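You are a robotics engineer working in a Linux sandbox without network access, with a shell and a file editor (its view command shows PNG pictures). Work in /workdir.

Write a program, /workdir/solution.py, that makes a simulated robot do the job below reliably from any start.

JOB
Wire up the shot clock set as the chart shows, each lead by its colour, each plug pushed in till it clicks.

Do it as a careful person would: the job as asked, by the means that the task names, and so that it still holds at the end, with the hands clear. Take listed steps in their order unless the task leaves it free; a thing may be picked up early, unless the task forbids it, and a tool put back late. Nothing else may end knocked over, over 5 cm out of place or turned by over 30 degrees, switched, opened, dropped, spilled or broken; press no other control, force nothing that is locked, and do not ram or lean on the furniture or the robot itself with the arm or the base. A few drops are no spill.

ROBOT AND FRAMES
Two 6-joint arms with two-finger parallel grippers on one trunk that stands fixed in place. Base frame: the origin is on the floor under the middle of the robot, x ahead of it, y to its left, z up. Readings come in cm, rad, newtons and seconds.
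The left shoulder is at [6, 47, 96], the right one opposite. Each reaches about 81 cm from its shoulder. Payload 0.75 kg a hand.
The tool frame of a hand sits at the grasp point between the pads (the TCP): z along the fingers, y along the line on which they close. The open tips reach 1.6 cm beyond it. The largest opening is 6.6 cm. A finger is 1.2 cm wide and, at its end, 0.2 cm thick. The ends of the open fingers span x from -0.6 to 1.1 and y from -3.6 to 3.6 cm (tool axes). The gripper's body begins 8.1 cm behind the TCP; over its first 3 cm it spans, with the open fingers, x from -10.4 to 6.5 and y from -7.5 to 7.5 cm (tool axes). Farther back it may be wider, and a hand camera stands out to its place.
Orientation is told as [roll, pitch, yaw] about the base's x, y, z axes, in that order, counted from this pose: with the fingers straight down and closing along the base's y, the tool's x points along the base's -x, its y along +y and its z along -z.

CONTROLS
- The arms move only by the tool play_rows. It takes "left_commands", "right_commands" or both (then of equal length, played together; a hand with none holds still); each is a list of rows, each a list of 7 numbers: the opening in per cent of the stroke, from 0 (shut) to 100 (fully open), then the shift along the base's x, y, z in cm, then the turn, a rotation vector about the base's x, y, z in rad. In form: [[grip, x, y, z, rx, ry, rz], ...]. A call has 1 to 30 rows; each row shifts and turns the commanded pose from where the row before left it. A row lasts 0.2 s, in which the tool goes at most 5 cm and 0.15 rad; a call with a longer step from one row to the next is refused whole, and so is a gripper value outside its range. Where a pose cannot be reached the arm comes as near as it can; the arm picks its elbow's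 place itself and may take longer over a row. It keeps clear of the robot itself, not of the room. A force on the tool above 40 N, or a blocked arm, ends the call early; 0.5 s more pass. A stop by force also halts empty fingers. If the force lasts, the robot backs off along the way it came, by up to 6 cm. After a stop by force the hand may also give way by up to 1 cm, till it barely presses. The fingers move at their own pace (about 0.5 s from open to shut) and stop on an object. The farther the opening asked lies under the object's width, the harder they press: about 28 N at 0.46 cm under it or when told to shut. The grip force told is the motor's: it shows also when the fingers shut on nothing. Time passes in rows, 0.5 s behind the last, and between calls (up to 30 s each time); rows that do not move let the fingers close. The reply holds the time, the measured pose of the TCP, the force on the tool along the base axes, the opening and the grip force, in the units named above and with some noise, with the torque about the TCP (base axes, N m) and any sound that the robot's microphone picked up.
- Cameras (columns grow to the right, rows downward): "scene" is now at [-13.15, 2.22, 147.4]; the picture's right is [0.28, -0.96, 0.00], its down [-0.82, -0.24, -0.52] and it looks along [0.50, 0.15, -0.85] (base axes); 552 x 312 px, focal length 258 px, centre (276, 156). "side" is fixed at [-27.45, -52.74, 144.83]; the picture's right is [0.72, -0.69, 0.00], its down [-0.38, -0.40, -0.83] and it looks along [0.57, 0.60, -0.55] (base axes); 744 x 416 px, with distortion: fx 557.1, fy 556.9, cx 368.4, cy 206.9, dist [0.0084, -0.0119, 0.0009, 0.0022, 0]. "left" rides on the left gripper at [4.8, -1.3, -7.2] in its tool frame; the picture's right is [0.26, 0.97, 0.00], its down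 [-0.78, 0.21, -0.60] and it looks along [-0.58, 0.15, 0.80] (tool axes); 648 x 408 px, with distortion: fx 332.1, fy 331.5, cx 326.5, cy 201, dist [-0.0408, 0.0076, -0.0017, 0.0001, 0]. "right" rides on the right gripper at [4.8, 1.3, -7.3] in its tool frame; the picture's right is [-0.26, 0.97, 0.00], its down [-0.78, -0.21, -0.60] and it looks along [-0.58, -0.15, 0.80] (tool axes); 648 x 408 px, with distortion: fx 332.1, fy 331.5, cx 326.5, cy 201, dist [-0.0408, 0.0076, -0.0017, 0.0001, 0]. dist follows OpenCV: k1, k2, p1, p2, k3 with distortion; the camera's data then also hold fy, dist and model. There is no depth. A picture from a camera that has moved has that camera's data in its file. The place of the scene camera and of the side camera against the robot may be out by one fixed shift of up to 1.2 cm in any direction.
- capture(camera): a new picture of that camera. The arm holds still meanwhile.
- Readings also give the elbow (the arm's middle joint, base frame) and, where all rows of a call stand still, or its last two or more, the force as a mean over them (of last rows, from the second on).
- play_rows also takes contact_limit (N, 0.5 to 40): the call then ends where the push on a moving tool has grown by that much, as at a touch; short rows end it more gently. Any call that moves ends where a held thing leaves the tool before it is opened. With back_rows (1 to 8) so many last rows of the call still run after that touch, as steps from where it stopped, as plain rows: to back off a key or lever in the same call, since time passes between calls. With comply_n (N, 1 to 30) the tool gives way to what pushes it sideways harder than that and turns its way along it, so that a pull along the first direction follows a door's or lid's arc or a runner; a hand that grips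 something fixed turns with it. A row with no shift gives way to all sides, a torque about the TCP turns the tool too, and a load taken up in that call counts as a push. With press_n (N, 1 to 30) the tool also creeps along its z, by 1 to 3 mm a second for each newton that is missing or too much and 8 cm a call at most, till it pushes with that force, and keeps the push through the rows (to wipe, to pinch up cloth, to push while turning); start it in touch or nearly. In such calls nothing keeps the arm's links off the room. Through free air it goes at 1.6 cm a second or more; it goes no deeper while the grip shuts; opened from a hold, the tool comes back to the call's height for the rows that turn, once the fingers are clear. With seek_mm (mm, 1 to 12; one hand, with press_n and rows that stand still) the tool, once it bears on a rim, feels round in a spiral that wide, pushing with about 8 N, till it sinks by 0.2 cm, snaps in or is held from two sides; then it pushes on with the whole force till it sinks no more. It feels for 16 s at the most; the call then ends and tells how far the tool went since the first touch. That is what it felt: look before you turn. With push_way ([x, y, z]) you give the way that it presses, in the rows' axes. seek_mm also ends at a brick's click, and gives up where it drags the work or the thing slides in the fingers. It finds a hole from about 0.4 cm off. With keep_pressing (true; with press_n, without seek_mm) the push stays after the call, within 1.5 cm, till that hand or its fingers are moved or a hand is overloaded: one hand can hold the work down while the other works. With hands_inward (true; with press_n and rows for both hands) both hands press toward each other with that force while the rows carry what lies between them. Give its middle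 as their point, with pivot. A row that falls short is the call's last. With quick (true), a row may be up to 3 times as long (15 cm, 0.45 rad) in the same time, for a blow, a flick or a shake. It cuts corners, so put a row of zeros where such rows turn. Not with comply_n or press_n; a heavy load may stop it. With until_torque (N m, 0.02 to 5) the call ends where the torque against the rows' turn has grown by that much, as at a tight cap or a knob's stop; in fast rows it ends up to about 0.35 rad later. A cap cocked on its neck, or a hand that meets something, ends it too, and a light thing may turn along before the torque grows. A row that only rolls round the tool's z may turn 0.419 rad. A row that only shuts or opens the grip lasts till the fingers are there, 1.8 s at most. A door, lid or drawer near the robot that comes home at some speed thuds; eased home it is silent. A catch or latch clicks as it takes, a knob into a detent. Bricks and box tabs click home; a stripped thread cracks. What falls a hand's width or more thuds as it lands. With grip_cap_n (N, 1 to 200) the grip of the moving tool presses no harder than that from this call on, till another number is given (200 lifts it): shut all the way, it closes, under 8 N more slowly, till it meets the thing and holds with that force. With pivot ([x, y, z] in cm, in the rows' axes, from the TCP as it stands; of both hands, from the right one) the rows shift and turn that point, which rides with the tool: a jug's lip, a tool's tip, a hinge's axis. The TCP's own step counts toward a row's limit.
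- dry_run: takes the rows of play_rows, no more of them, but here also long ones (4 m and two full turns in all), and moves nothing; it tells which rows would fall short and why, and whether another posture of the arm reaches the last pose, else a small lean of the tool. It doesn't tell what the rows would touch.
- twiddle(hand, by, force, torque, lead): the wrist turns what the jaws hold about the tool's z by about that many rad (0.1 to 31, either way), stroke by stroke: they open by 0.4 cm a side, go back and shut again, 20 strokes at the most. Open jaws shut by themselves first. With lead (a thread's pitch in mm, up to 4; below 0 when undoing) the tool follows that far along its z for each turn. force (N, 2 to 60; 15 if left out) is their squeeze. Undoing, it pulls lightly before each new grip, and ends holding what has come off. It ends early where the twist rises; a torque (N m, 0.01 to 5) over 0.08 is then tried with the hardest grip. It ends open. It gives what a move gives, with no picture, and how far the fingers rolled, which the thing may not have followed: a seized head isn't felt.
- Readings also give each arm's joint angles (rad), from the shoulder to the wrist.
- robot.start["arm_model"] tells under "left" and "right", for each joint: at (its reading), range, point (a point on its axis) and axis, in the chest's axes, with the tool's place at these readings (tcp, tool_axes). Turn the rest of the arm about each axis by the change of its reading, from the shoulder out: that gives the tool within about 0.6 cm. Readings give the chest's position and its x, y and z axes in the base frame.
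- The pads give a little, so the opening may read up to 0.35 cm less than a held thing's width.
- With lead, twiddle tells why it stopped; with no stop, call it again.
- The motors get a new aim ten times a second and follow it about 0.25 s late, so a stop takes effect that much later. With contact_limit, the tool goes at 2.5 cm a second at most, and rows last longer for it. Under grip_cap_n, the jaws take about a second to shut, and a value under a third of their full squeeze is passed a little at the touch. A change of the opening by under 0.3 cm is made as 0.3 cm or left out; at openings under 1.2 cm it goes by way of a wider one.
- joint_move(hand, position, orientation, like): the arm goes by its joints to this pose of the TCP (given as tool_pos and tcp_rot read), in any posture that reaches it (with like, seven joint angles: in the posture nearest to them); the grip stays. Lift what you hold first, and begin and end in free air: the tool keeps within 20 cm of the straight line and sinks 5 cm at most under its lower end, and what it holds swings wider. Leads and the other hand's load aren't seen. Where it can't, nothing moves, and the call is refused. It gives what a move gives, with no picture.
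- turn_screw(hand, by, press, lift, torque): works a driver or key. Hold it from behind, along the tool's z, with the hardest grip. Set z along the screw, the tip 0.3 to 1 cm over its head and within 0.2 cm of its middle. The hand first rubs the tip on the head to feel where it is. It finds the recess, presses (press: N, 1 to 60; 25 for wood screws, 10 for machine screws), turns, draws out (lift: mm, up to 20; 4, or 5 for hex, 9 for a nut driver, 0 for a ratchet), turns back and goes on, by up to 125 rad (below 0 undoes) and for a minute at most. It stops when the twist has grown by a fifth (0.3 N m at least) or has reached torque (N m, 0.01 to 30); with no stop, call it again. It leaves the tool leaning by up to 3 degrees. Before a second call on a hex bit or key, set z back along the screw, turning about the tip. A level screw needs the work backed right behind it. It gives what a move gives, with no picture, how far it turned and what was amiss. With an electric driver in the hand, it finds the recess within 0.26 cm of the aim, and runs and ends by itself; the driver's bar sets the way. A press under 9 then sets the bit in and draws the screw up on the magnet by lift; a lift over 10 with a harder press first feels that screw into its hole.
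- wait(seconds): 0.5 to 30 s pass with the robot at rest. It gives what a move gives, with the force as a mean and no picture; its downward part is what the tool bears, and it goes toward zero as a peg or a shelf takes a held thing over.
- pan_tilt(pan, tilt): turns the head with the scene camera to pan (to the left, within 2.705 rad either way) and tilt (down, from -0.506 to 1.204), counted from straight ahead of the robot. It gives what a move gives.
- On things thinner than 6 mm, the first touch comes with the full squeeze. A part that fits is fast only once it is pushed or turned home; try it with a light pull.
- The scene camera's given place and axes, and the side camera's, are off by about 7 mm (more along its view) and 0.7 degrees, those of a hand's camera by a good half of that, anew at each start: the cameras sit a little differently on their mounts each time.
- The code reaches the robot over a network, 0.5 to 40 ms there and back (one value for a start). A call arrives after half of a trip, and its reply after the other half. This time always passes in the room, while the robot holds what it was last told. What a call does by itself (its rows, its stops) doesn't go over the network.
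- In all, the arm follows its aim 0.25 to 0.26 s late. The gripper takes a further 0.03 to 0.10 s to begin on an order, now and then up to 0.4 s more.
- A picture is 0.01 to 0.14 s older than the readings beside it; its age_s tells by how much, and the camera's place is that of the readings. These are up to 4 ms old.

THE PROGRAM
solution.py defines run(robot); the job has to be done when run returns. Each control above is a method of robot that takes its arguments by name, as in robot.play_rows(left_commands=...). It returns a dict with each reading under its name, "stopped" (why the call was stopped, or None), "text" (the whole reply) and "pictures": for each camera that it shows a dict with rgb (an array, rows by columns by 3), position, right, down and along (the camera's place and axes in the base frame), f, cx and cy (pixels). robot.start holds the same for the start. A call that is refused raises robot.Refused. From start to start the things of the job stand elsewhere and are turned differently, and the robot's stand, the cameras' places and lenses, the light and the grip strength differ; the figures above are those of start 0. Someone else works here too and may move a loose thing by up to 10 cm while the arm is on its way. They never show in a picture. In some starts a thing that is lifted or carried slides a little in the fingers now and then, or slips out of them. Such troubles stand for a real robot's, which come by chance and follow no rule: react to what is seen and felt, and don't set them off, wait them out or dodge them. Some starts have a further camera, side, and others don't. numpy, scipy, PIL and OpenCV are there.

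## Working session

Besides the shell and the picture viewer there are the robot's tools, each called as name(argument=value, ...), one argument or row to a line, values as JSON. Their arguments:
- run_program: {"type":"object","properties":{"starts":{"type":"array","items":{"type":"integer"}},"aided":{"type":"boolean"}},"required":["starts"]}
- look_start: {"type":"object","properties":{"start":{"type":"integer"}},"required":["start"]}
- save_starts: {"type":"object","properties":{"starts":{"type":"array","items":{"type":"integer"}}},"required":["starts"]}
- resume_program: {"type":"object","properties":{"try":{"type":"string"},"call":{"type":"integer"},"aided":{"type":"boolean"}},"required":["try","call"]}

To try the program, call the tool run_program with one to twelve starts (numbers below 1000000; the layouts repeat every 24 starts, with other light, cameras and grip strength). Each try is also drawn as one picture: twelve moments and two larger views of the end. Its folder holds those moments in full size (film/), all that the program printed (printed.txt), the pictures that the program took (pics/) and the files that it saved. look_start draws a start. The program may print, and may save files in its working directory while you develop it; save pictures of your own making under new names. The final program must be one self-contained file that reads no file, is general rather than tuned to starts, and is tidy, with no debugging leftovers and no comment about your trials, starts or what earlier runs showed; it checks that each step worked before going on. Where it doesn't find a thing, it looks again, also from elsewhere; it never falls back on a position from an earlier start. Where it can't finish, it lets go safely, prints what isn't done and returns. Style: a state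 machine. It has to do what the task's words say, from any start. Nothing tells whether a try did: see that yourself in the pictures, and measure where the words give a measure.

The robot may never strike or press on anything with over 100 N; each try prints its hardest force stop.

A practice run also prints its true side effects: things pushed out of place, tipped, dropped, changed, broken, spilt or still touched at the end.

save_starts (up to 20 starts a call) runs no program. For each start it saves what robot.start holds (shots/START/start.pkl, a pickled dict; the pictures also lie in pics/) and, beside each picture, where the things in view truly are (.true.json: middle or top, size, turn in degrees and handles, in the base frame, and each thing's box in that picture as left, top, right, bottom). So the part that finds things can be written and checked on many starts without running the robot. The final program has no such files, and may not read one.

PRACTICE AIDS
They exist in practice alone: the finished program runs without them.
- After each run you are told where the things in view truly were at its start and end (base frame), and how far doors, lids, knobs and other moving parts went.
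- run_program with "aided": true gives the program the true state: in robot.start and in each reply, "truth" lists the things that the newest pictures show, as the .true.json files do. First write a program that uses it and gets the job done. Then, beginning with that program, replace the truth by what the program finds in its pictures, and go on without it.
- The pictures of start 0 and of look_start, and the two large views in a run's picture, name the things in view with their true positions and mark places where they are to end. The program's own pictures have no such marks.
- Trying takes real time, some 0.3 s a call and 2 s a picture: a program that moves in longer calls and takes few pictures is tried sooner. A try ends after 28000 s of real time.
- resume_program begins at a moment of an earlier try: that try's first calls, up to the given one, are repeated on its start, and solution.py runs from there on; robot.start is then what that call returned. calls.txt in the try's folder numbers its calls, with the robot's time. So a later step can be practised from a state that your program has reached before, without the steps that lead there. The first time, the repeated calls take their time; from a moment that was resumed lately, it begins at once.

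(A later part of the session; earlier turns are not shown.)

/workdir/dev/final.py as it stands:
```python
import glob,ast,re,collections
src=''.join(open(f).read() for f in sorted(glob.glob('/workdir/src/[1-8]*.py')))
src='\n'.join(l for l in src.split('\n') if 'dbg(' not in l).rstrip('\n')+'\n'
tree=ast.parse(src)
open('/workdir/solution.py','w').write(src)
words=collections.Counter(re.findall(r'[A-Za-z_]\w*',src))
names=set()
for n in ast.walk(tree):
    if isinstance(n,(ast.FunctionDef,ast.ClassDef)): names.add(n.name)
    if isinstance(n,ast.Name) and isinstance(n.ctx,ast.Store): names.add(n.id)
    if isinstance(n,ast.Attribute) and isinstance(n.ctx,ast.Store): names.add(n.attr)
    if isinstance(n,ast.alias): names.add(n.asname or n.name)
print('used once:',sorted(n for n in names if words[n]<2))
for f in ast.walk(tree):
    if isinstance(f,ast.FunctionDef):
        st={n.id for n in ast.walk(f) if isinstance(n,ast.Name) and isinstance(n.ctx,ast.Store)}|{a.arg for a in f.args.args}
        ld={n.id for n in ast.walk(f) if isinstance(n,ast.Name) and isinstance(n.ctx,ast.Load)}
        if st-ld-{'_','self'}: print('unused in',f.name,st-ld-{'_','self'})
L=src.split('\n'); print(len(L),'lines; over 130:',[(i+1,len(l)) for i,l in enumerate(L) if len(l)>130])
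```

View /workdir/runs/040_start237/film.png

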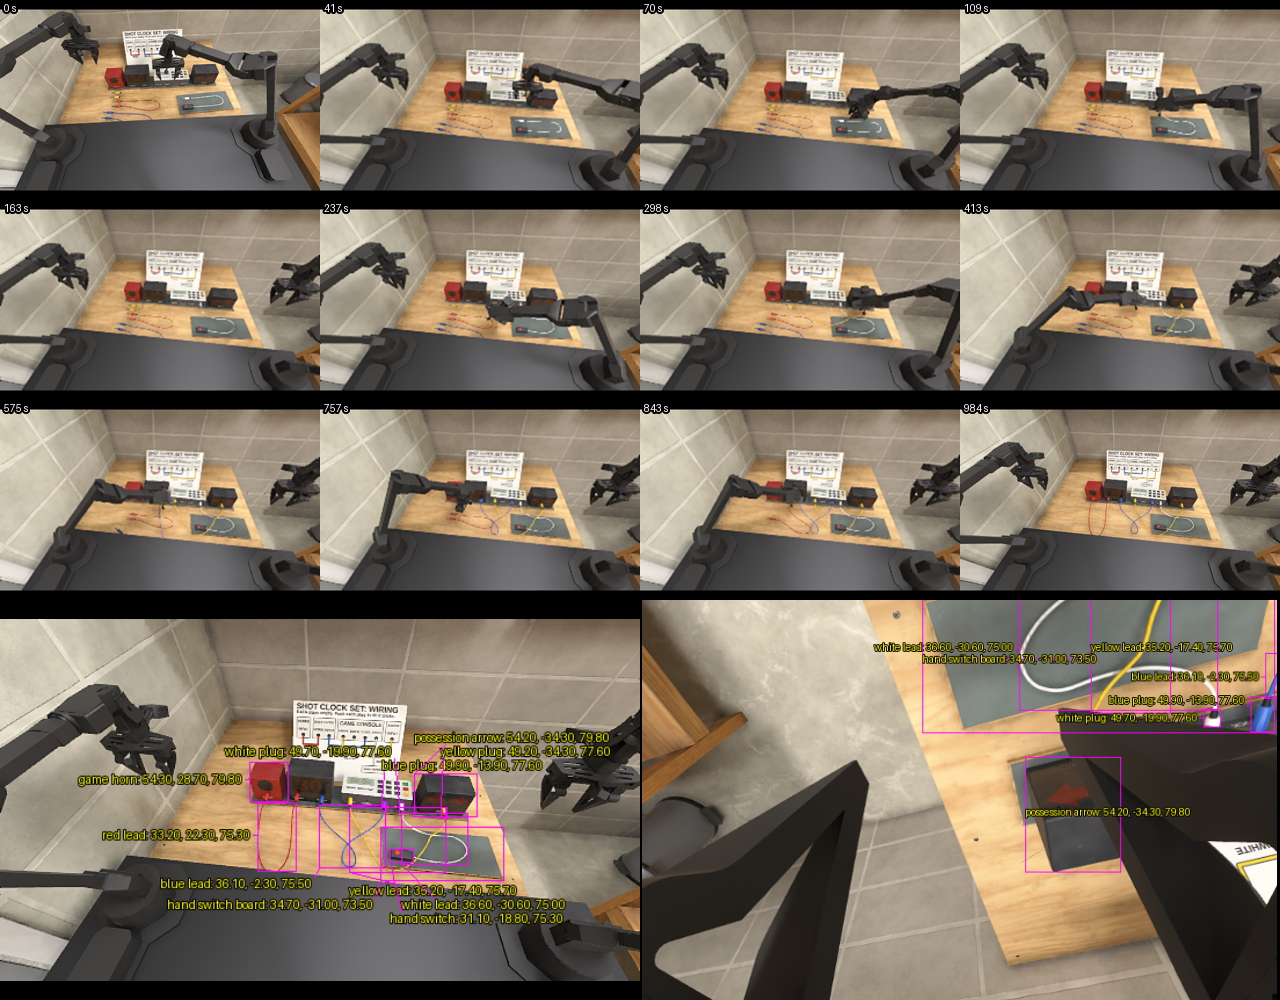

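```bash
cd /workdir && python3 dev/final.py && cp solution.py old/final_v4.py && grep -n -i "dbg\|open(\|pickle\|start [0-9]\|layout\|trial" solution.py; python3 -c "import solution; print(solution.run)"
```

```text
used once: ['carry', 'choose', 'inspect', 'locate', 'recover', 'regrip', 'release', 'scout', 'seat', 'stage']
1742 lines; over 130: []
<function run at 0x7f41c7affba0>
```

run_program(
  starts=[264,265,266,267,268,269,270,271,272,273,274,275],
)

```text
start 264: the program ran to its end; ended at 799 s after 451 calls; force stops 0; side effects: none; picture: runs/041_start264/film.png
truly, at the start (base frame, cm): blue lead middle [30.7, 30.5, 73.5]; blue plug middle [30.4, 47.3, 73.7], turned 26.0 degrees; blue plug middle [34.4, 47.1, 73.7], turned -22.0 degrees; red lead middle [23.5, 20.9, 73.4]; red plug middle [23.5, 37.7, 73.7], turned 7.0 degrees; red plug middle [27.5, 37.5, 73.7], turned -2.0 degrees; yellow lead middle [34.4, 20.3, 73.6]; yellow plug middle [39.9, 34.1, 73.8], turned -51.0 degrees; yellow plug middle [38.0, 37.6, 73.7], turned 74.0 degrees; white lead middle [30.7, -20.2, 74.3]; white plug middle [35.1, -5.6, 74.8], turned -3.0 degrees; game horn middle [47.8, 37.1, 79.8], turned -87.0 degrees; possession arrow middle [50.8, -25.8, 79.8], turned -87.0 degrees; shot clock middle [48.6, 21.2, 80.8], turned -87.0 degrees; hand switch board middle [30.9, -17.4, 73.5], turned -93.0 degrees
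truly, at the end (base frame, cm): blue lead middle [31.1, 5.2, 75.5]; blue plug middle [45.7, -5.6, 77.6], turned -87.0 degrees; blue plug middle [44.6, 16.4, 77.6], turned 91.0 degrees; red lead middle [27.6, 30.0, 75.2]; red plug middle [43.9, 36.8, 77.6], turned 91.0 degrees; red plug middle [44.2, 25.4, 77.6], turned 91.0 degrees; yellow lead middle [31.2, -9.4, 76.2]; yellow plug middle [46.5, -26.0, 77.6], turned -86.0 degrees; yellow plug middle [45.0, 6.3, 77.6], turned 99.0 degrees; white lead middle [31.3, -19.7, 75.0]; white plug middle [45.9, -11.6, 77.6], turned -87.0 degrees; game horn middle [48.9, 37.1, 79.8], turned -87.0 degrees; possession arrow middle [51.5, -25.8, 79.8], turned -87.0 degrees; shot clock middle [49.4, 21.1, 80.8], turned -87.0 degrees; hand switch board middle [30.9, -17.4, 73.5], turned -93.0 degrees
All plugs are home.

start 265: the program ran to its end; ended at 930 s after 526 calls; force stops 0; side effects: none; picture: runs/041_start265/film.png
truly, at the start (base frame, cm): blue lead middle [34.8, 27.3, 73.4]; blue plug middle [39.4, 43.6, 73.7], turned -48.0 degrees; blue plug middle [43.1, 42.1, 73.7], turned -115.0 degrees; red lead middle [36.9, 17.4, 73.5]; red plug middle [31.1, 33.0, 73.7], turned -167.0 degrees; red plug middle [34.8, 34.4, 74.2], turned 129.0 degrees; yellow lead middle [41.0, 16.2, 73.5]; yellow plug middle [40.5, 33.0, 73.7], turned 83.0 degrees; yellow plug middle [44.5, 32.8, 73.7], turned 101.0 degrees; white lead middle [36.9, -24.3, 74.3]; white plug middle [38.3, -9.1, 74.8], turned 8.0 degrees; hand switch middle [31.4, -10.1, 75.3], turned -82.0 degrees; game horn middle [57.1, 32.3, 79.8], turned -92.0 degrees; hand switch board middle [36.5, -21.5, 73.5], turned -82.0 degrees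; game console middle [55.8, -7.1, 77.3], turned -92.0 degrees; shot clock middle [56.5, 16.4, 80.8], turned -92.0 degrees
truly, at the end (base frame, cm): blue lead middle [45.5, 4.3, 75.1]; blue plug middle [51.5, -10.0, 77.6], turned -91.0 degrees; blue plug middle [52.6, 11.9, 77.7], turned 90.0 degrees; red lead middle [44.6, 16.4, 76.4]; red plug middle [53.6, 32.4, 77.6], turned 88.0 degrees; red plug middle [52.7, 20.9, 77.6], turned 88.0 degrees; yellow lead middle [45.8, -13.7, 77.0]; yellow plug middle [51.9, 2.0, 77.6], turned 88.0 degrees; yellow plug middle [50.6, -30.4, 77.6], turned -91.0 degrees; white lead middle [37.5, -24.3, 75.0]; white plug middle [51.2, -16.0, 77.6], turned -92.0 degrees; possession arrow middle [55.6, -30.6, 79.8], turned -92.0 degrees; game horn middle [58.6, 32.2, 79.8], turned -92.0 degrees; hand switch board middle [36.5, -21.5, 73.5], turned -82.0 degrees
dock, arrow INPUT: the tip missed the hole
dock, arrow INPUT: the tip missed the hole
All plugs are home.

start 266: the program ran to its end; ended at 1044 s after 590 calls; force stops 0; side effects: none; picture: runs/041_start266/film.png
truly, at the start (base frame, cm): blue lead middle [24.8, 17.0, 73.4]; blue plug middle [25.1, 33.8, 73.7], turned 8.0 degrees; blue plug middle [29.1, 33.6, 73.7], turned 13.0 degrees; red lead middle [33.5, 16.9, 73.4]; red plug middle [32.8, 33.6, 73.7], turned 11.0 degrees; red plug middle [36.8, 33.7, 73.7], turned 9.0 degrees; yellow lead middle [53.6, 22.4, 73.3]; yellow plug middle [43.2, 35.9, 73.7], turned 33.0 degrees; yellow plug middle [46.4, 37.8, 73.7], turned -146.0 degrees; white lead middle [36.2, -31.0, 74.3]; white plug middle [41.8, -16.7, 74.8], turned -8.0 degrees; hand switch middle [34.9, -15.8, 75.3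], turned -98.0 degrees; game horn middle [58.5, 34.4, 80.3], turned -93.0 degrees; game console middle [57.9, -4.9, 77.5], turned -91.0 degrees; shot clock middle [58.1, 18.2, 81.2], turned -93.0 degrees; shot clock set board middle [58.0, 1.6, 73.8], turned -91.0 degrees
truly, at the end (base frame, cm): blue lead middle [43.2, 3.4, 75.8]; blue plug middle [54.8, -7.7, 78.1], turned 116.0 degrees; blue plug middle [58.0, 13.4, 78.1], turned 106.0 degrees; red lead middle [41.5, 28.8, 75.9]; red plug middle [57.7, 34.4, 78.2], turned 87.0 degrees; red plug middle [58.3, 22.4, 78.1], turned 94.0 degrees; yellow lead middle [51.4, 18.9, 73.4]; yellow plug middle [35.7, 25.1, 73.7], turned 53.0 degrees; yellow plug middle [42.1, 30.7, 74.4], turned 100.0 degrees; white lead middle [40.9, -25.3, 75.2]; white plug middle [54.3, -13.7, 78.0], turned -94.0 degrees; hand switch board middle [36.7, -28.1, 73.5], turned -98.0 degrees; possession arrow middle [57.8, -28.6, 80.0], turned -94.0 degrees; game horn middle [64.0, 33.7, 80.1], turned -97.0 degrees; hand switch middle [34.8, -15.7, 75.3], turned -100.0 degrees
stage, arrow INPUT: the left arm fell short
stage, arrow INPUT: the left arm did not finish its move: stopped in row 16 (left hand): the arm was blocked; the commanded pose is now the measured one
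stage, arrow INPUT: the left arm did not finish its move: stopped in row 20 (left hand): the arm was blocked; the commanded pose is now the measured one
scout, console CLOCK: the left arm fell short
search, console CLOCK: the left arm fell short
carry, horn INPUT: the left arm cannot go on from its posture
release, horn INPUT: the socket is not seen
regrip, horn INPUT: the socket is not seen
regrip, horn INPUT: the socket is not seen
regrip, horn INPUT: the socket is not seen
regrip, horn INPUT: the socket is not seen
regrip, horn INPUT: the socket is not seen
regrip, horn INPUT: the socket is not seen
regrip, horn INPUT: the socket is not seen
regrip, horn INPUT: the socket is not seen
regrip, horn INPUT: the socket is not seen
regrip, horn INPUT: the socket is not seen
Not done: arrow INPUT (yellow), console ARROW (yellow), horn INPUT (red)

start 267: the program ran to its end; ended at 1059 s after 585 calls; force stops 1, the hardest at 40 N; side effects: none; picture: runs/041_start267/film.png
truly, at the start (base frame, cm): blue lead middle [44.8, 30.7, 73.3]; blue plug middle [39.7, 46.8, 73.8], turned 13.0 degrees; blue plug middle [43.8, 47.7, 73.7], turned 2.0 degrees; red lead middle [34.4, 22.5, 73.4]; red plug middle [30.3, 38.8, 73.7], turned 21.0 degrees; red plug middle [34.2, 39.6, 73.7], turned 24.0 degrees; yellow lead middle [44.3, 20.1, 73.4]; yellow plug middle [41.1, 36.7, 73.7], turned 35.0 degrees; yellow plug middle [45.4, 37.1, 73.7], turned 6.0 degrees; white lead middle [38.3, -26.7, 74.3]; white plug middle [42.3, -11.9, 74.8], turned -2.0 degrees; hand switch middle [35.3, -11.7, 75.3], turned -92.0 degrees; game console middle [56.4, -0.1, 77.3], turned -88.0 degrees; game horn middle [54.5, 39.3, 79.8], turned -88.0 degrees; shot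 clock middle [55.2, 23.4, 80.8], turned -88.0 degrees; shot clock set board middle [56.2, 6.4, 73.5], turned -88.0 degrees
truly, at the end (base frame, cm): blue lead middle [39.7, 7.2, 76.5]; blue plug middle [51.6, 18.7, 77.6], turned 94.0 degrees; blue plug middle [52.2, -3.2, 77.6], turned -89.0 degrees; red lead middle [34.2, 32.1, 75.3]; red plug middle [50.4, 39.2, 77.6], turned 92.0 degrees; red plug middle [51.1, 27.7, 77.6], turned 92.0 degrees; yellow lead middle [42.0, -5.4, 75.1]; yellow plug middle [53.1, -23.9, 77.6], turned -87.0 degrees; yellow plug middle [51.6, 8.7, 77.6], turned 92.0 degrees; white lead middle [41.3, -21.8, 75.0]; white plug middle [52.4, -9.3, 77.6], turned -87.0 degrees; game horn middle [55.4, 39.4, 79.8], turned -88.0 degrees; hand switch board middle [38.4, -23.8, 73.5], turned -92.0 degrees; shot clock middle [56.4, 23.5, 80.8], turned -87.0 degrees; possession arrow middle [58.1, -23.6, 79.8], turned -87.0 degrees
dock, arrow INPUT: the tip missed the hole
dock, arrow INPUT: the tip missed the hole
grasp, console CLOCK: there is no room to grip the plug
grasp, console CLOCK: the left arm did not finish its move: stopped in row 2 (left hand): the force on the tool passed its limit at 40 N (the readings are from after the stop); the commanded pose is now the measured one
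All plugs are home.

start 268: the program ran to its end; ended at 837 s after 475 calls; force stops 0; side effects: none; picture: runs/041_start268/film.png
truly, at the start (base frame, cm): blue lead middle [19.3, 18.1, 69.5]; blue plug middle [24.1, 32.8, 73.7], turned -30.0 degrees; blue plug middle [28.0, 31.4, 73.7], turned -24.0 degrees; red lead middle [29.7, 23.5, 73.4]; red plug middle [31.6, 40.2, 73.8], turned -9.0 degrees; red plug middle [35.6, 39.5, 73.7], turned -10.0 degrees; yellow lead middle [39.2, 22.8, 73.4]; yellow plug middle [42.8, 39.2, 73.7], turned -3.0 degrees; yellow plug middle [46.7, 38.2, 73.7], turned -5.0 degrees; white lead middle [39.1, -22.3, 74.3]; white plug middle [42.1, -7.3, 74.8], turned 2.0 degrees; hand switch middle [35.1, -7.5, 75.3], turned -88.0 degrees; game horn middle [57.2, 37.5, 79.8], turned -91.0 degrees; hand switch board middle [39.0, -19.4, 73.5], turned -88.0 degrees; game console middle [56.5, -2.0, 77.3], turned -91.0 degrees; shot clock set board middle [56.7, 4.5, 73.5], turned -91.0 degrees
truly, at the end (base frame, cm): blue lead middle [38.9, 5.3, 75.6]; blue plug middle [51.9, -4.9, 77.6], turned -91.0 degrees; blue plug middle [52.4, 17.2, 77.6], turned -90.0 degrees; red lead middle [36.2, 31.7, 75.4]; red plug middle [52.9, 37.7, 77.6], turned 88.0 degrees; red plug middle [52.6, 26.2, 77.6], turned 88.0 degrees; yellow lead middle [37.0, -8.1, 75.3]; yellow plug middle [52.1, 7.1, 77.6], turned -89.0 degrees; yellow plug middle [51.4, -25.3, 77.6], turned -91.0 degrees; white lead middle [39.1, -20.7, 75.0]; white plug middle [51.9, -10.9, 77.6], turned -90.0 degrees; game horn middle [57.9, 37.5, 79.8], turned -91.0 degrees; possession arrow middle [56.4, -25.4, 79.8], turned -91.0 degrees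; hand switch board middle [39.0, -19.4, 73.5], turned -88.0 degrees; shot clock middle [57.5, 21.5, 80.8], turned -91.0 degrees
All plugs are home.

start 269: the program ran to its end; ended at 879 s after 511 calls; force stops 0; side effects: none; picture: runs/041_start269/film.png
truly, at the start (base frame, cm): blue lead middle [45.5, 25.8, 73.4]; blue plug middle [42.0, 42.3, 73.7], turned -174.0 degrees; blue plug middle [46.0, 42.9, 73.7], turned 179.0 degrees; red lead middle [32.2, 17.1, 73.4]; red plug middle [34.5, 33.6, 73.7], turned 1.0 degrees; red plug middle [38.5, 33.0, 73.7], turned 5.0 degrees; yellow lead middle [45.5, 15.7, 73.4]; yellow plug middle [45.0, 32.5, 73.7], turned 121.0 degrees; yellow plug middle [48.9, 32.3, 73.7], turned 174.0 degrees; white lead middle [40.4, -25.1, 74.3]; white plug middle [45.8, -10.8, 74.8], turned -7.0 degrees; hand switch middle [38.9, -9.9, 75.3], turned -97.0 degrees; game horn middle [58.1, 32.6, 79.8], turned -89.0 degrees; game console middle [58.9, -6.9, 77.3], turned -89.0 degrees; hand switch board middle [40.8, -22.3, 73.5], turned -97.0 degrees; shot clock middle [58.3, 16.6, 80.8], turned -89.0 degrees
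truly, at the end (base frame, cm): blue lead middle [41.0, -0.6, 75.6]; blue plug middle [54.3, -9.9, 77.6], turned -88.0 degrees; blue plug middle [54.0, 12.0, 77.6], turned 83.0 degrees; red lead middle [37.5, 26.3, 75.2]; red plug middle [54.1, 32.5, 77.6], turned 88.0 degrees; red plug middle [53.9, 21.1, 77.6], turned 89.0 degrees; yellow lead middle [41.9, -12.7, 75.4]; yellow plug middle [54.6, -30.4, 77.6], turned -90.0 degrees; yellow plug middle [54.1, 2.1, 77.6], turned 91.0 degrees; white lead middle [40.5, -24.2, 75.0]; white plug middle [54.4, -16.0, 77.6], turned -89.0 degrees; game horn middle [59.1, 32.6, 79.8], turned -89.0 degrees; hand switch board middle [40.8, -22.4, 73.5], turned -97.0 degrees; possession arrow middle [59.6, -30.4, 79.8], turned -89.0 degrees
All plugs are home.

start 270: the program ran to its end; ended at 953 s after 522 calls; force stops 0; side effects: none; picture: runs/041_start270/film.png
truly, at the start (base frame, cm): blue lead middle [24.9, 18.4, 73.3]; blue plug middle [23.5, 35.4, 73.7], turned 36.0 degrees; red lead middle [29.3, 20.5, 73.6]; red plug middle [28.2, 37.3, 73.8], turned 0.0 degrees; red plug middle [32.1, 37.3, 73.8], turned 0.0 degrees; yellow lead middle [35.0, 22.6, 73.4]; yellow plug middle [36.2, 39.5, 73.7], turned 171.0 degrees; yellow plug middle [40.1, 38.8, 73.7], turned 168.0 degrees; white lead middle [34.3, -24.8, 74.3]; white plug middle [38.1, -10.0, 74.8], turned -1.0 degrees; hand switch middle [31.1, -9.9, 75.3], turned -91.0 degrees; game horn middle [50.7, 37.3, 79.8], turned -89.0 degrees; game console middle [51.8, -2.2, 77.3], turned -89.0 degrees; shot clock middle [51.0, 21.3, 80.8], turned -89.0 degrees; shot clock set board middle [51.7, 4.3, 73.5], turned -89.0 degrees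; hand switch board middle [34.4, -21.9, 73.5], turned -91.0 degrees
truly, at the end (base frame, cm): blue lead middle [34.1, 6.2, 75.4]; blue plug middle [47.6, -5.2, 77.6], turned 83.0 degrees; blue plug middle [47.7, 17.3, 77.6], turned 89.0 degrees; red lead middle [30.7, 30.3, 75.3]; red plug middle [46.7, 37.3, 77.6], turned 91.0 degrees; red plug middle [47.5, 26.3, 77.6], turned 90.0 degrees; yellow lead middle [35.9, -9.1, 78.2]; yellow plug middle [47.4, 6.8, 77.6], turned -89.0 degrees; yellow plug middle [47.9, -25.7, 77.6], turned 91.0 degrees; white lead middle [36.0, -22.2, 74.8]; white plug middle [47.8, -11.2, 77.6], turned -89.0 degrees; game horn middle [51.7, 37.4, 79.8], turned -89.0 degrees; possession arrow middle [53.0, -25.6, 79.8], turned -89.0 degrees; hand switch board middle [34.4, -21.9, 73.5], turned -91.0 degrees; shot clock middle [52.6, 21.9, 80.8], turned -89.0 degrees
grasp, console CLOCK: the plug is not seen in the fingers
All plugs are home.

start 271: the program ran to its end; ended at 908 s after 529 calls; force stops 0; side effects: none; picture: runs/041_start271/film.png
truly, at the start (base frame, cm): blue lead middle [24.8, 20.1, 73.4]; blue plug middle [24.5, 36.8, 73.7], turned 9.0 degrees; blue plug middle [28.5, 36.8, 73.7], turned 13.0 degrees; red lead middle [33.2, 15.0, 73.4]; red plug middle [32.7, 31.7, 73.7], turned 10.0 degrees; red plug middle [36.7, 31.8, 73.7], turned 16.0 degrees; yellow lead middle [41.2, 21.0, 73.5]; yellow plug middle [40.3, 37.7, 73.7], turned 37.0 degrees; yellow plug middle [44.3, 37.8, 73.7], turned 170.0 degrees; white lead middle [36.4, -23.7, 74.3]; white plug middle [40.2, -8.9, 74.8], turned -1.0 degrees; hand switch middle [33.2, -8.8, 75.3], turned -91.0 degrees; game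 console middle [55.1, 0.8, 77.3], turned -87.0 degrees; hand switch board middle [36.4, -20.8, 73.5], turned -91.0 degrees; game horn middle [52.8, 40.2, 79.8], turned -87.0 degrees; shot clock set board middle [54.8, 7.3, 73.5], turned -87.0 degrees
truly, at the end (base frame, cm): blue lead middle [38.0, 7.0, 75.0]; blue plug middle [51.1, -2.4, 77.6], turned -86.0 degrees; blue plug middle [49.9, 19.6, 77.6], turned 91.0 degrees; red lead middle [33.3, 33.3, 75.3]; red plug middle [50.2, 39.9, 77.6], turned 93.0 degrees; red plug middle [49.4, 28.6, 77.6], turned 92.0 degrees; yellow lead middle [37.8, -7.4, 75.6]; yellow plug middle [52.1, -22.8, 77.6], turned -87.0 degrees; yellow plug middle [50.4, 9.6, 77.6], turned 167.0 degrees; white lead middle [38.4, -20.0, 75.0]; white plug middle [51.5, -8.4, 77.6], turned -86.0 degrees; game horn middle [55.2, 40.4, 79.8], turned -85.0 degrees; shot clock middle [54.6, 24.4, 80.8], turned -87.0 degrees; hand switch board middle [36.4, -20.8, 73.5], turned -91.0 degrees; possession arrow middle [57.1, -22.5, 79.8], turned -87.0 degrees
dock, horn INPUT: the tip missed the hole
All plugs are home.

start 272: the program ran to its end; ended at 906 s after 514 calls; force stops 0; side effects: none; picture: runs/041_start272/film.png
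truly, at the start (base frame, cm): blue lead middle [29.4, 11.0, 73.4]; blue plug middle [24.8, 27.3, 73.7], turned 171.0 degrees; blue plug middle [28.8, 28.0, 73.7], turned 26.0 degrees; red lead middle [31.7, 20.3, 73.7]; red plug middle [32.7, 37.1, 73.7], turned -43.0 degrees; red plug middle [36.8, 36.6, 73.7], turned 5.0 degrees; yellow lead middle [40.8, 15.6, 73.4]; yellow plug middle [40.1, 32.3, 73.7], turned 46.0 degrees; yellow plug middle [44.1, 32.3, 73.7], turned 30.0 degrees; white lead middle [36.3, -23.4, 74.3]; white plug middle [38.6, -8.3, 74.8], turned 5.0 degrees; hand switch middle [31.6, -8.8, 75.3], turned -85.0 degrees; game console middle [53.4, -3.6, 77.3], turned -89.0 degrees; game horn middle [52.4, 35.8, 79.8], turned -89.0 degrees; hand switch board middle [36.1, -20.5, 73.5], turned -85.0 degrees; shot clock set board middle [53.4, 2.9, 73.5], turned -89.0 degrees
truly, at the end (base frame, cm): blue lead middle [34.0, 6.9, 76.5]; blue plug middle [49.2, -6.8, 77.6], turned 70.0 degrees; blue plug middle [48.7, 15.3, 77.6], turned 88.0 degrees; red lead middle [35.5, 23.7, 75.4]; red plug middle [48.3, 35.8, 77.6], turned 92.0 degrees; red plug middle [48.5, 24.3, 77.6], turned -91.0 degrees; yellow lead middle [34.8, -10.6, 76.0]; yellow plug middle [49.6, -27.2, 77.6], turned -89.0 degrees; yellow plug middle [48.9, 5.2, 77.6], turned 95.0 degrees; white lead middle [36.4, -22.7, 75.0]; white plug middle [49.4, -12.8, 77.6], turned -88.0 degrees; game horn middle [53.3, 35.9, 79.8], turned -89.0 degrees; possession arrow middle [54.6, -27.1, 79.8], turned -89.0 degrees; hand switch board middle [35.9, -21.2, 73.5], turned -86.0 degrees; shot clock middle [53.6, 19.9, 80.8], turned -89.0 degrees
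All plugs are home.

start 273: the program ran to its end; ended at 906 s after 510 calls; force stops 0; side effects: none; picture: runs/041_start273/film.png
truly, at the start (base frame, cm): blue lead middle [29.1, 19.3, 73.3]; blue plug middle [25.5, 35.6, 73.7], turned 156.0 degrees; blue plug middle [29.4, 36.3, 73.7], turned 138.0 degrees; red lead middle [34.0, 15.5, 73.5]; red plug middle [33.3, 32.3, 73.7], turned -28.0 degrees; red plug middle [37.4, 32.3, 73.7], turned 18.0 degrees; yellow lead middle [42.7, 18.7, 73.4]; yellow plug middle [40.8, 35.4, 73.7], turned 14.0 degrees; yellow plug middle [44.8, 35.7, 73.7], turned 11.0 degrees; white lead middle [37.5, -26.3, 74.3]; white plug middle [39.9, -11.2, 74.8], turned 4.0 degrees; hand switch middle [32.9, -11.7, 75.3], turned -86.0 degrees; game horn middle [56.5, 36.4, 79.8], turned -92.0 degrees; game console middle [55.1, -3.1, 77.3], turned -92.0 degrees; shot clock middle [55.8, 20.4, 80.8], turned -92.0 degrees; hand switch board middle [37.3, -23.4, 73.5], turned -86.0 degrees
truly, at the end (base frame, cm): blue lead middle [37.3, 5.9, 75.4]; blue plug middle [50.6, -5.8, 77.6], turned 84.0 degrees; blue plug middle [51.5, 16.1, 77.6], turned 86.0 degrees; red lead middle [35.6, 30.8, 75.4]; red plug middle [52.3, 36.6, 77.6], turned 86.0 degrees; red plug middle [51.9, 25.1, 77.6], turned 86.0 degrees; yellow lead middle [43.1, -9.7, 75.1]; yellow plug middle [51.2, 6.2, 77.6], turned 92.0 degrees; yellow plug middle [49.6, -26.4, 77.6], turned -92.0 degrees; white lead middle [39.6, -23.0, 75.1]; white plug middle [50.3, -11.8, 77.6], turned -92.0 degrees; game horn middle [57.3, 36.4, 79.8], turned -92.0 degrees; hand switch board middle [37.3, -23.4, 73.5], turned -86.0 degrees; possession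 arrow middle [54.6, -26.6, 79.8], turned -92.0 degrees; shot clock middle [56.7, 20.4, 80.8], turned -93.0 degrees
All plugs are home.

start 274: the program ran to its end; ended at 957 s after 520 calls; force stops 0; side effects: none; picture: runs/041_start274/film.png
truly, at the start (base frame, cm): blue lead middle [26.6, 11.5, 72.6]; blue plug middle [29.5, 28.0, 73.7], turned -20.0 degrees; blue plug middle [33.5, 27.0, 73.7], turned -14.0 degrees; red lead middle [38.7, 14.8, 73.4]; red plug middle [37.9, 31.5, 73.7], turned 8.0 degrees; red plug middle [41.9, 31.6, 73.7], turned 12.0 degrees; yellow lead middle [45.2, 14.4, 73.5]; yellow plug middle [45.8, 31.1, 73.7], turned -5.0 degrees; yellow plug middle [49.8, 30.9, 73.7], turned 6.0 degrees; white lead middle [41.3, -27.3, 74.3]; white plug middle [45.9, -12.8, 74.8], turned -4.0 degrees; hand switch middle [38.9, -12.3, 75.3], turned -94.0 degrees; game horn middle [61.1, 32.6, 79.8], turned -92.0 degrees; game console middle [60.0, -6.9, 77.3], turned -92.0 degrees; shot clock middle [60.6, 16.6, 80.8], turned -92.0 degrees; hand switch board middle [41.5, -24.5, 73.5], turned -94.0 degrees
truly, at the end (base frame, cm): blue lead middle [42.9, 1.2, 75.1]; blue plug middle [55.9, -9.7, 77.6], turned -93.0 degrees; blue plug middle [56.8, 12.1, 77.6], turned -90.0 degrees; red lead middle [40.7, 27.1, 75.2]; red plug middle [57.6, 32.7, 77.6], turned 86.0 degrees; red plug middle [56.9, 21.1, 77.6], turned 88.0 degrees; yellow lead middle [50.6, -13.3, 76.6]; yellow plug middle [56.6, 2.3, 77.6], turned 87.0 degrees; yellow plug middle [54.9, -30.2, 77.6], turned -92.0 degrees; white lead middle [41.9, -25.2, 75.0]; white plug middle [55.6, -15.7, 77.6], turned -93.0 degrees; hand switch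 board middle [41.4, -24.6, 73.5], turned -94.0 degrees; possession arrow middle [59.9, -30.4, 79.8], turned -92.0 degrees; game horn middle [62.6, 32.5, 79.8], turned -92.0 degrees
All plugs are home.

start 275: the program ran to its end; ended at 931 s after 528 calls; force stops 0; side effects: none; picture: runs/041_start275/film.png
truly, at the start (base frame, cm): blue lead middle [27.6, 13.5, 73.4]; blue plug middle [25.3, 30.1, 73.7], turned 15.0 degrees; blue plug middle [29.3, 30.6, 73.7], turned 21.0 degrees; red lead middle [33.4, 14.4, 73.5]; red plug middle [33.0, 31.2, 73.7], turned -173.0 degrees; red plug middle [36.9, 31.1, 73.7], turned 176.0 degrees; yellow lead middle [40.9, 17.0, 73.5]; yellow plug middle [40.4, 33.8, 73.7], turned 67.0 degrees; yellow plug middle [44.5, 33.7, 73.7], turned 110.0 degrees; white lead middle [35.2, -27.2, 74.3]; white plug middle [38.2, -12.2, 74.8], turned 2.0 degrees; hand switch middle [31.2, -12.5, 75.3], turned -88.0 degrees; game horn middle [54.8, 36.3, 79.8], turned -92.0 degrees; shot clock middle [54.4, 20.3, 80.8], turned -92.0 degrees; game console middle [53.9, -3.2, 77.3], turned -92.0 degrees; hand switch board middle [35.1, -24.3, 73.5], turned -88.0 degrees
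truly, at the end (base frame, cm): blue lead middle [37.0, 4.6, 75.6]; blue plug middle [50.6, -6.3, 77.6], turned 83.0 degrees; blue plug middle [50.3, 16.0, 77.6], turned 86.0 degrees; red lead middle [34.4, 30.5, 75.3]; red plug middle [51.2, 36.4, 77.6], turned 86.0 degrees; red plug middle [50.5, 25.0, 77.6], turned 87.0 degrees; yellow lead middle [35.0, -10.2, 75.5]; yellow plug middle [49.1, -26.4, 77.6], turned -92.0 degrees; yellow plug middle [50.4, 5.7, 77.6], turned 102.0 degrees; white lead middle [37.5, -23.8, 75.0]; white plug middle [50.9, -12.3, 77.6], turned -88.0 degrees; game horn middle [56.2, 36.3, 79.8], turned -91.0 degrees; hand switch board middle [34.9, -24.5, 73.5], turned -88.0 degrees; possession arrow middle [54.1, -26.6, 79.8], turned -92.0 degrees; shot clock middle [55.4, 20.4, 80.8], turned -92.0 degrees
All plugs are home.
```

```bash
cd /workdir && cmp solution.py old/final_v4.py && echo same
```

```text
same
```

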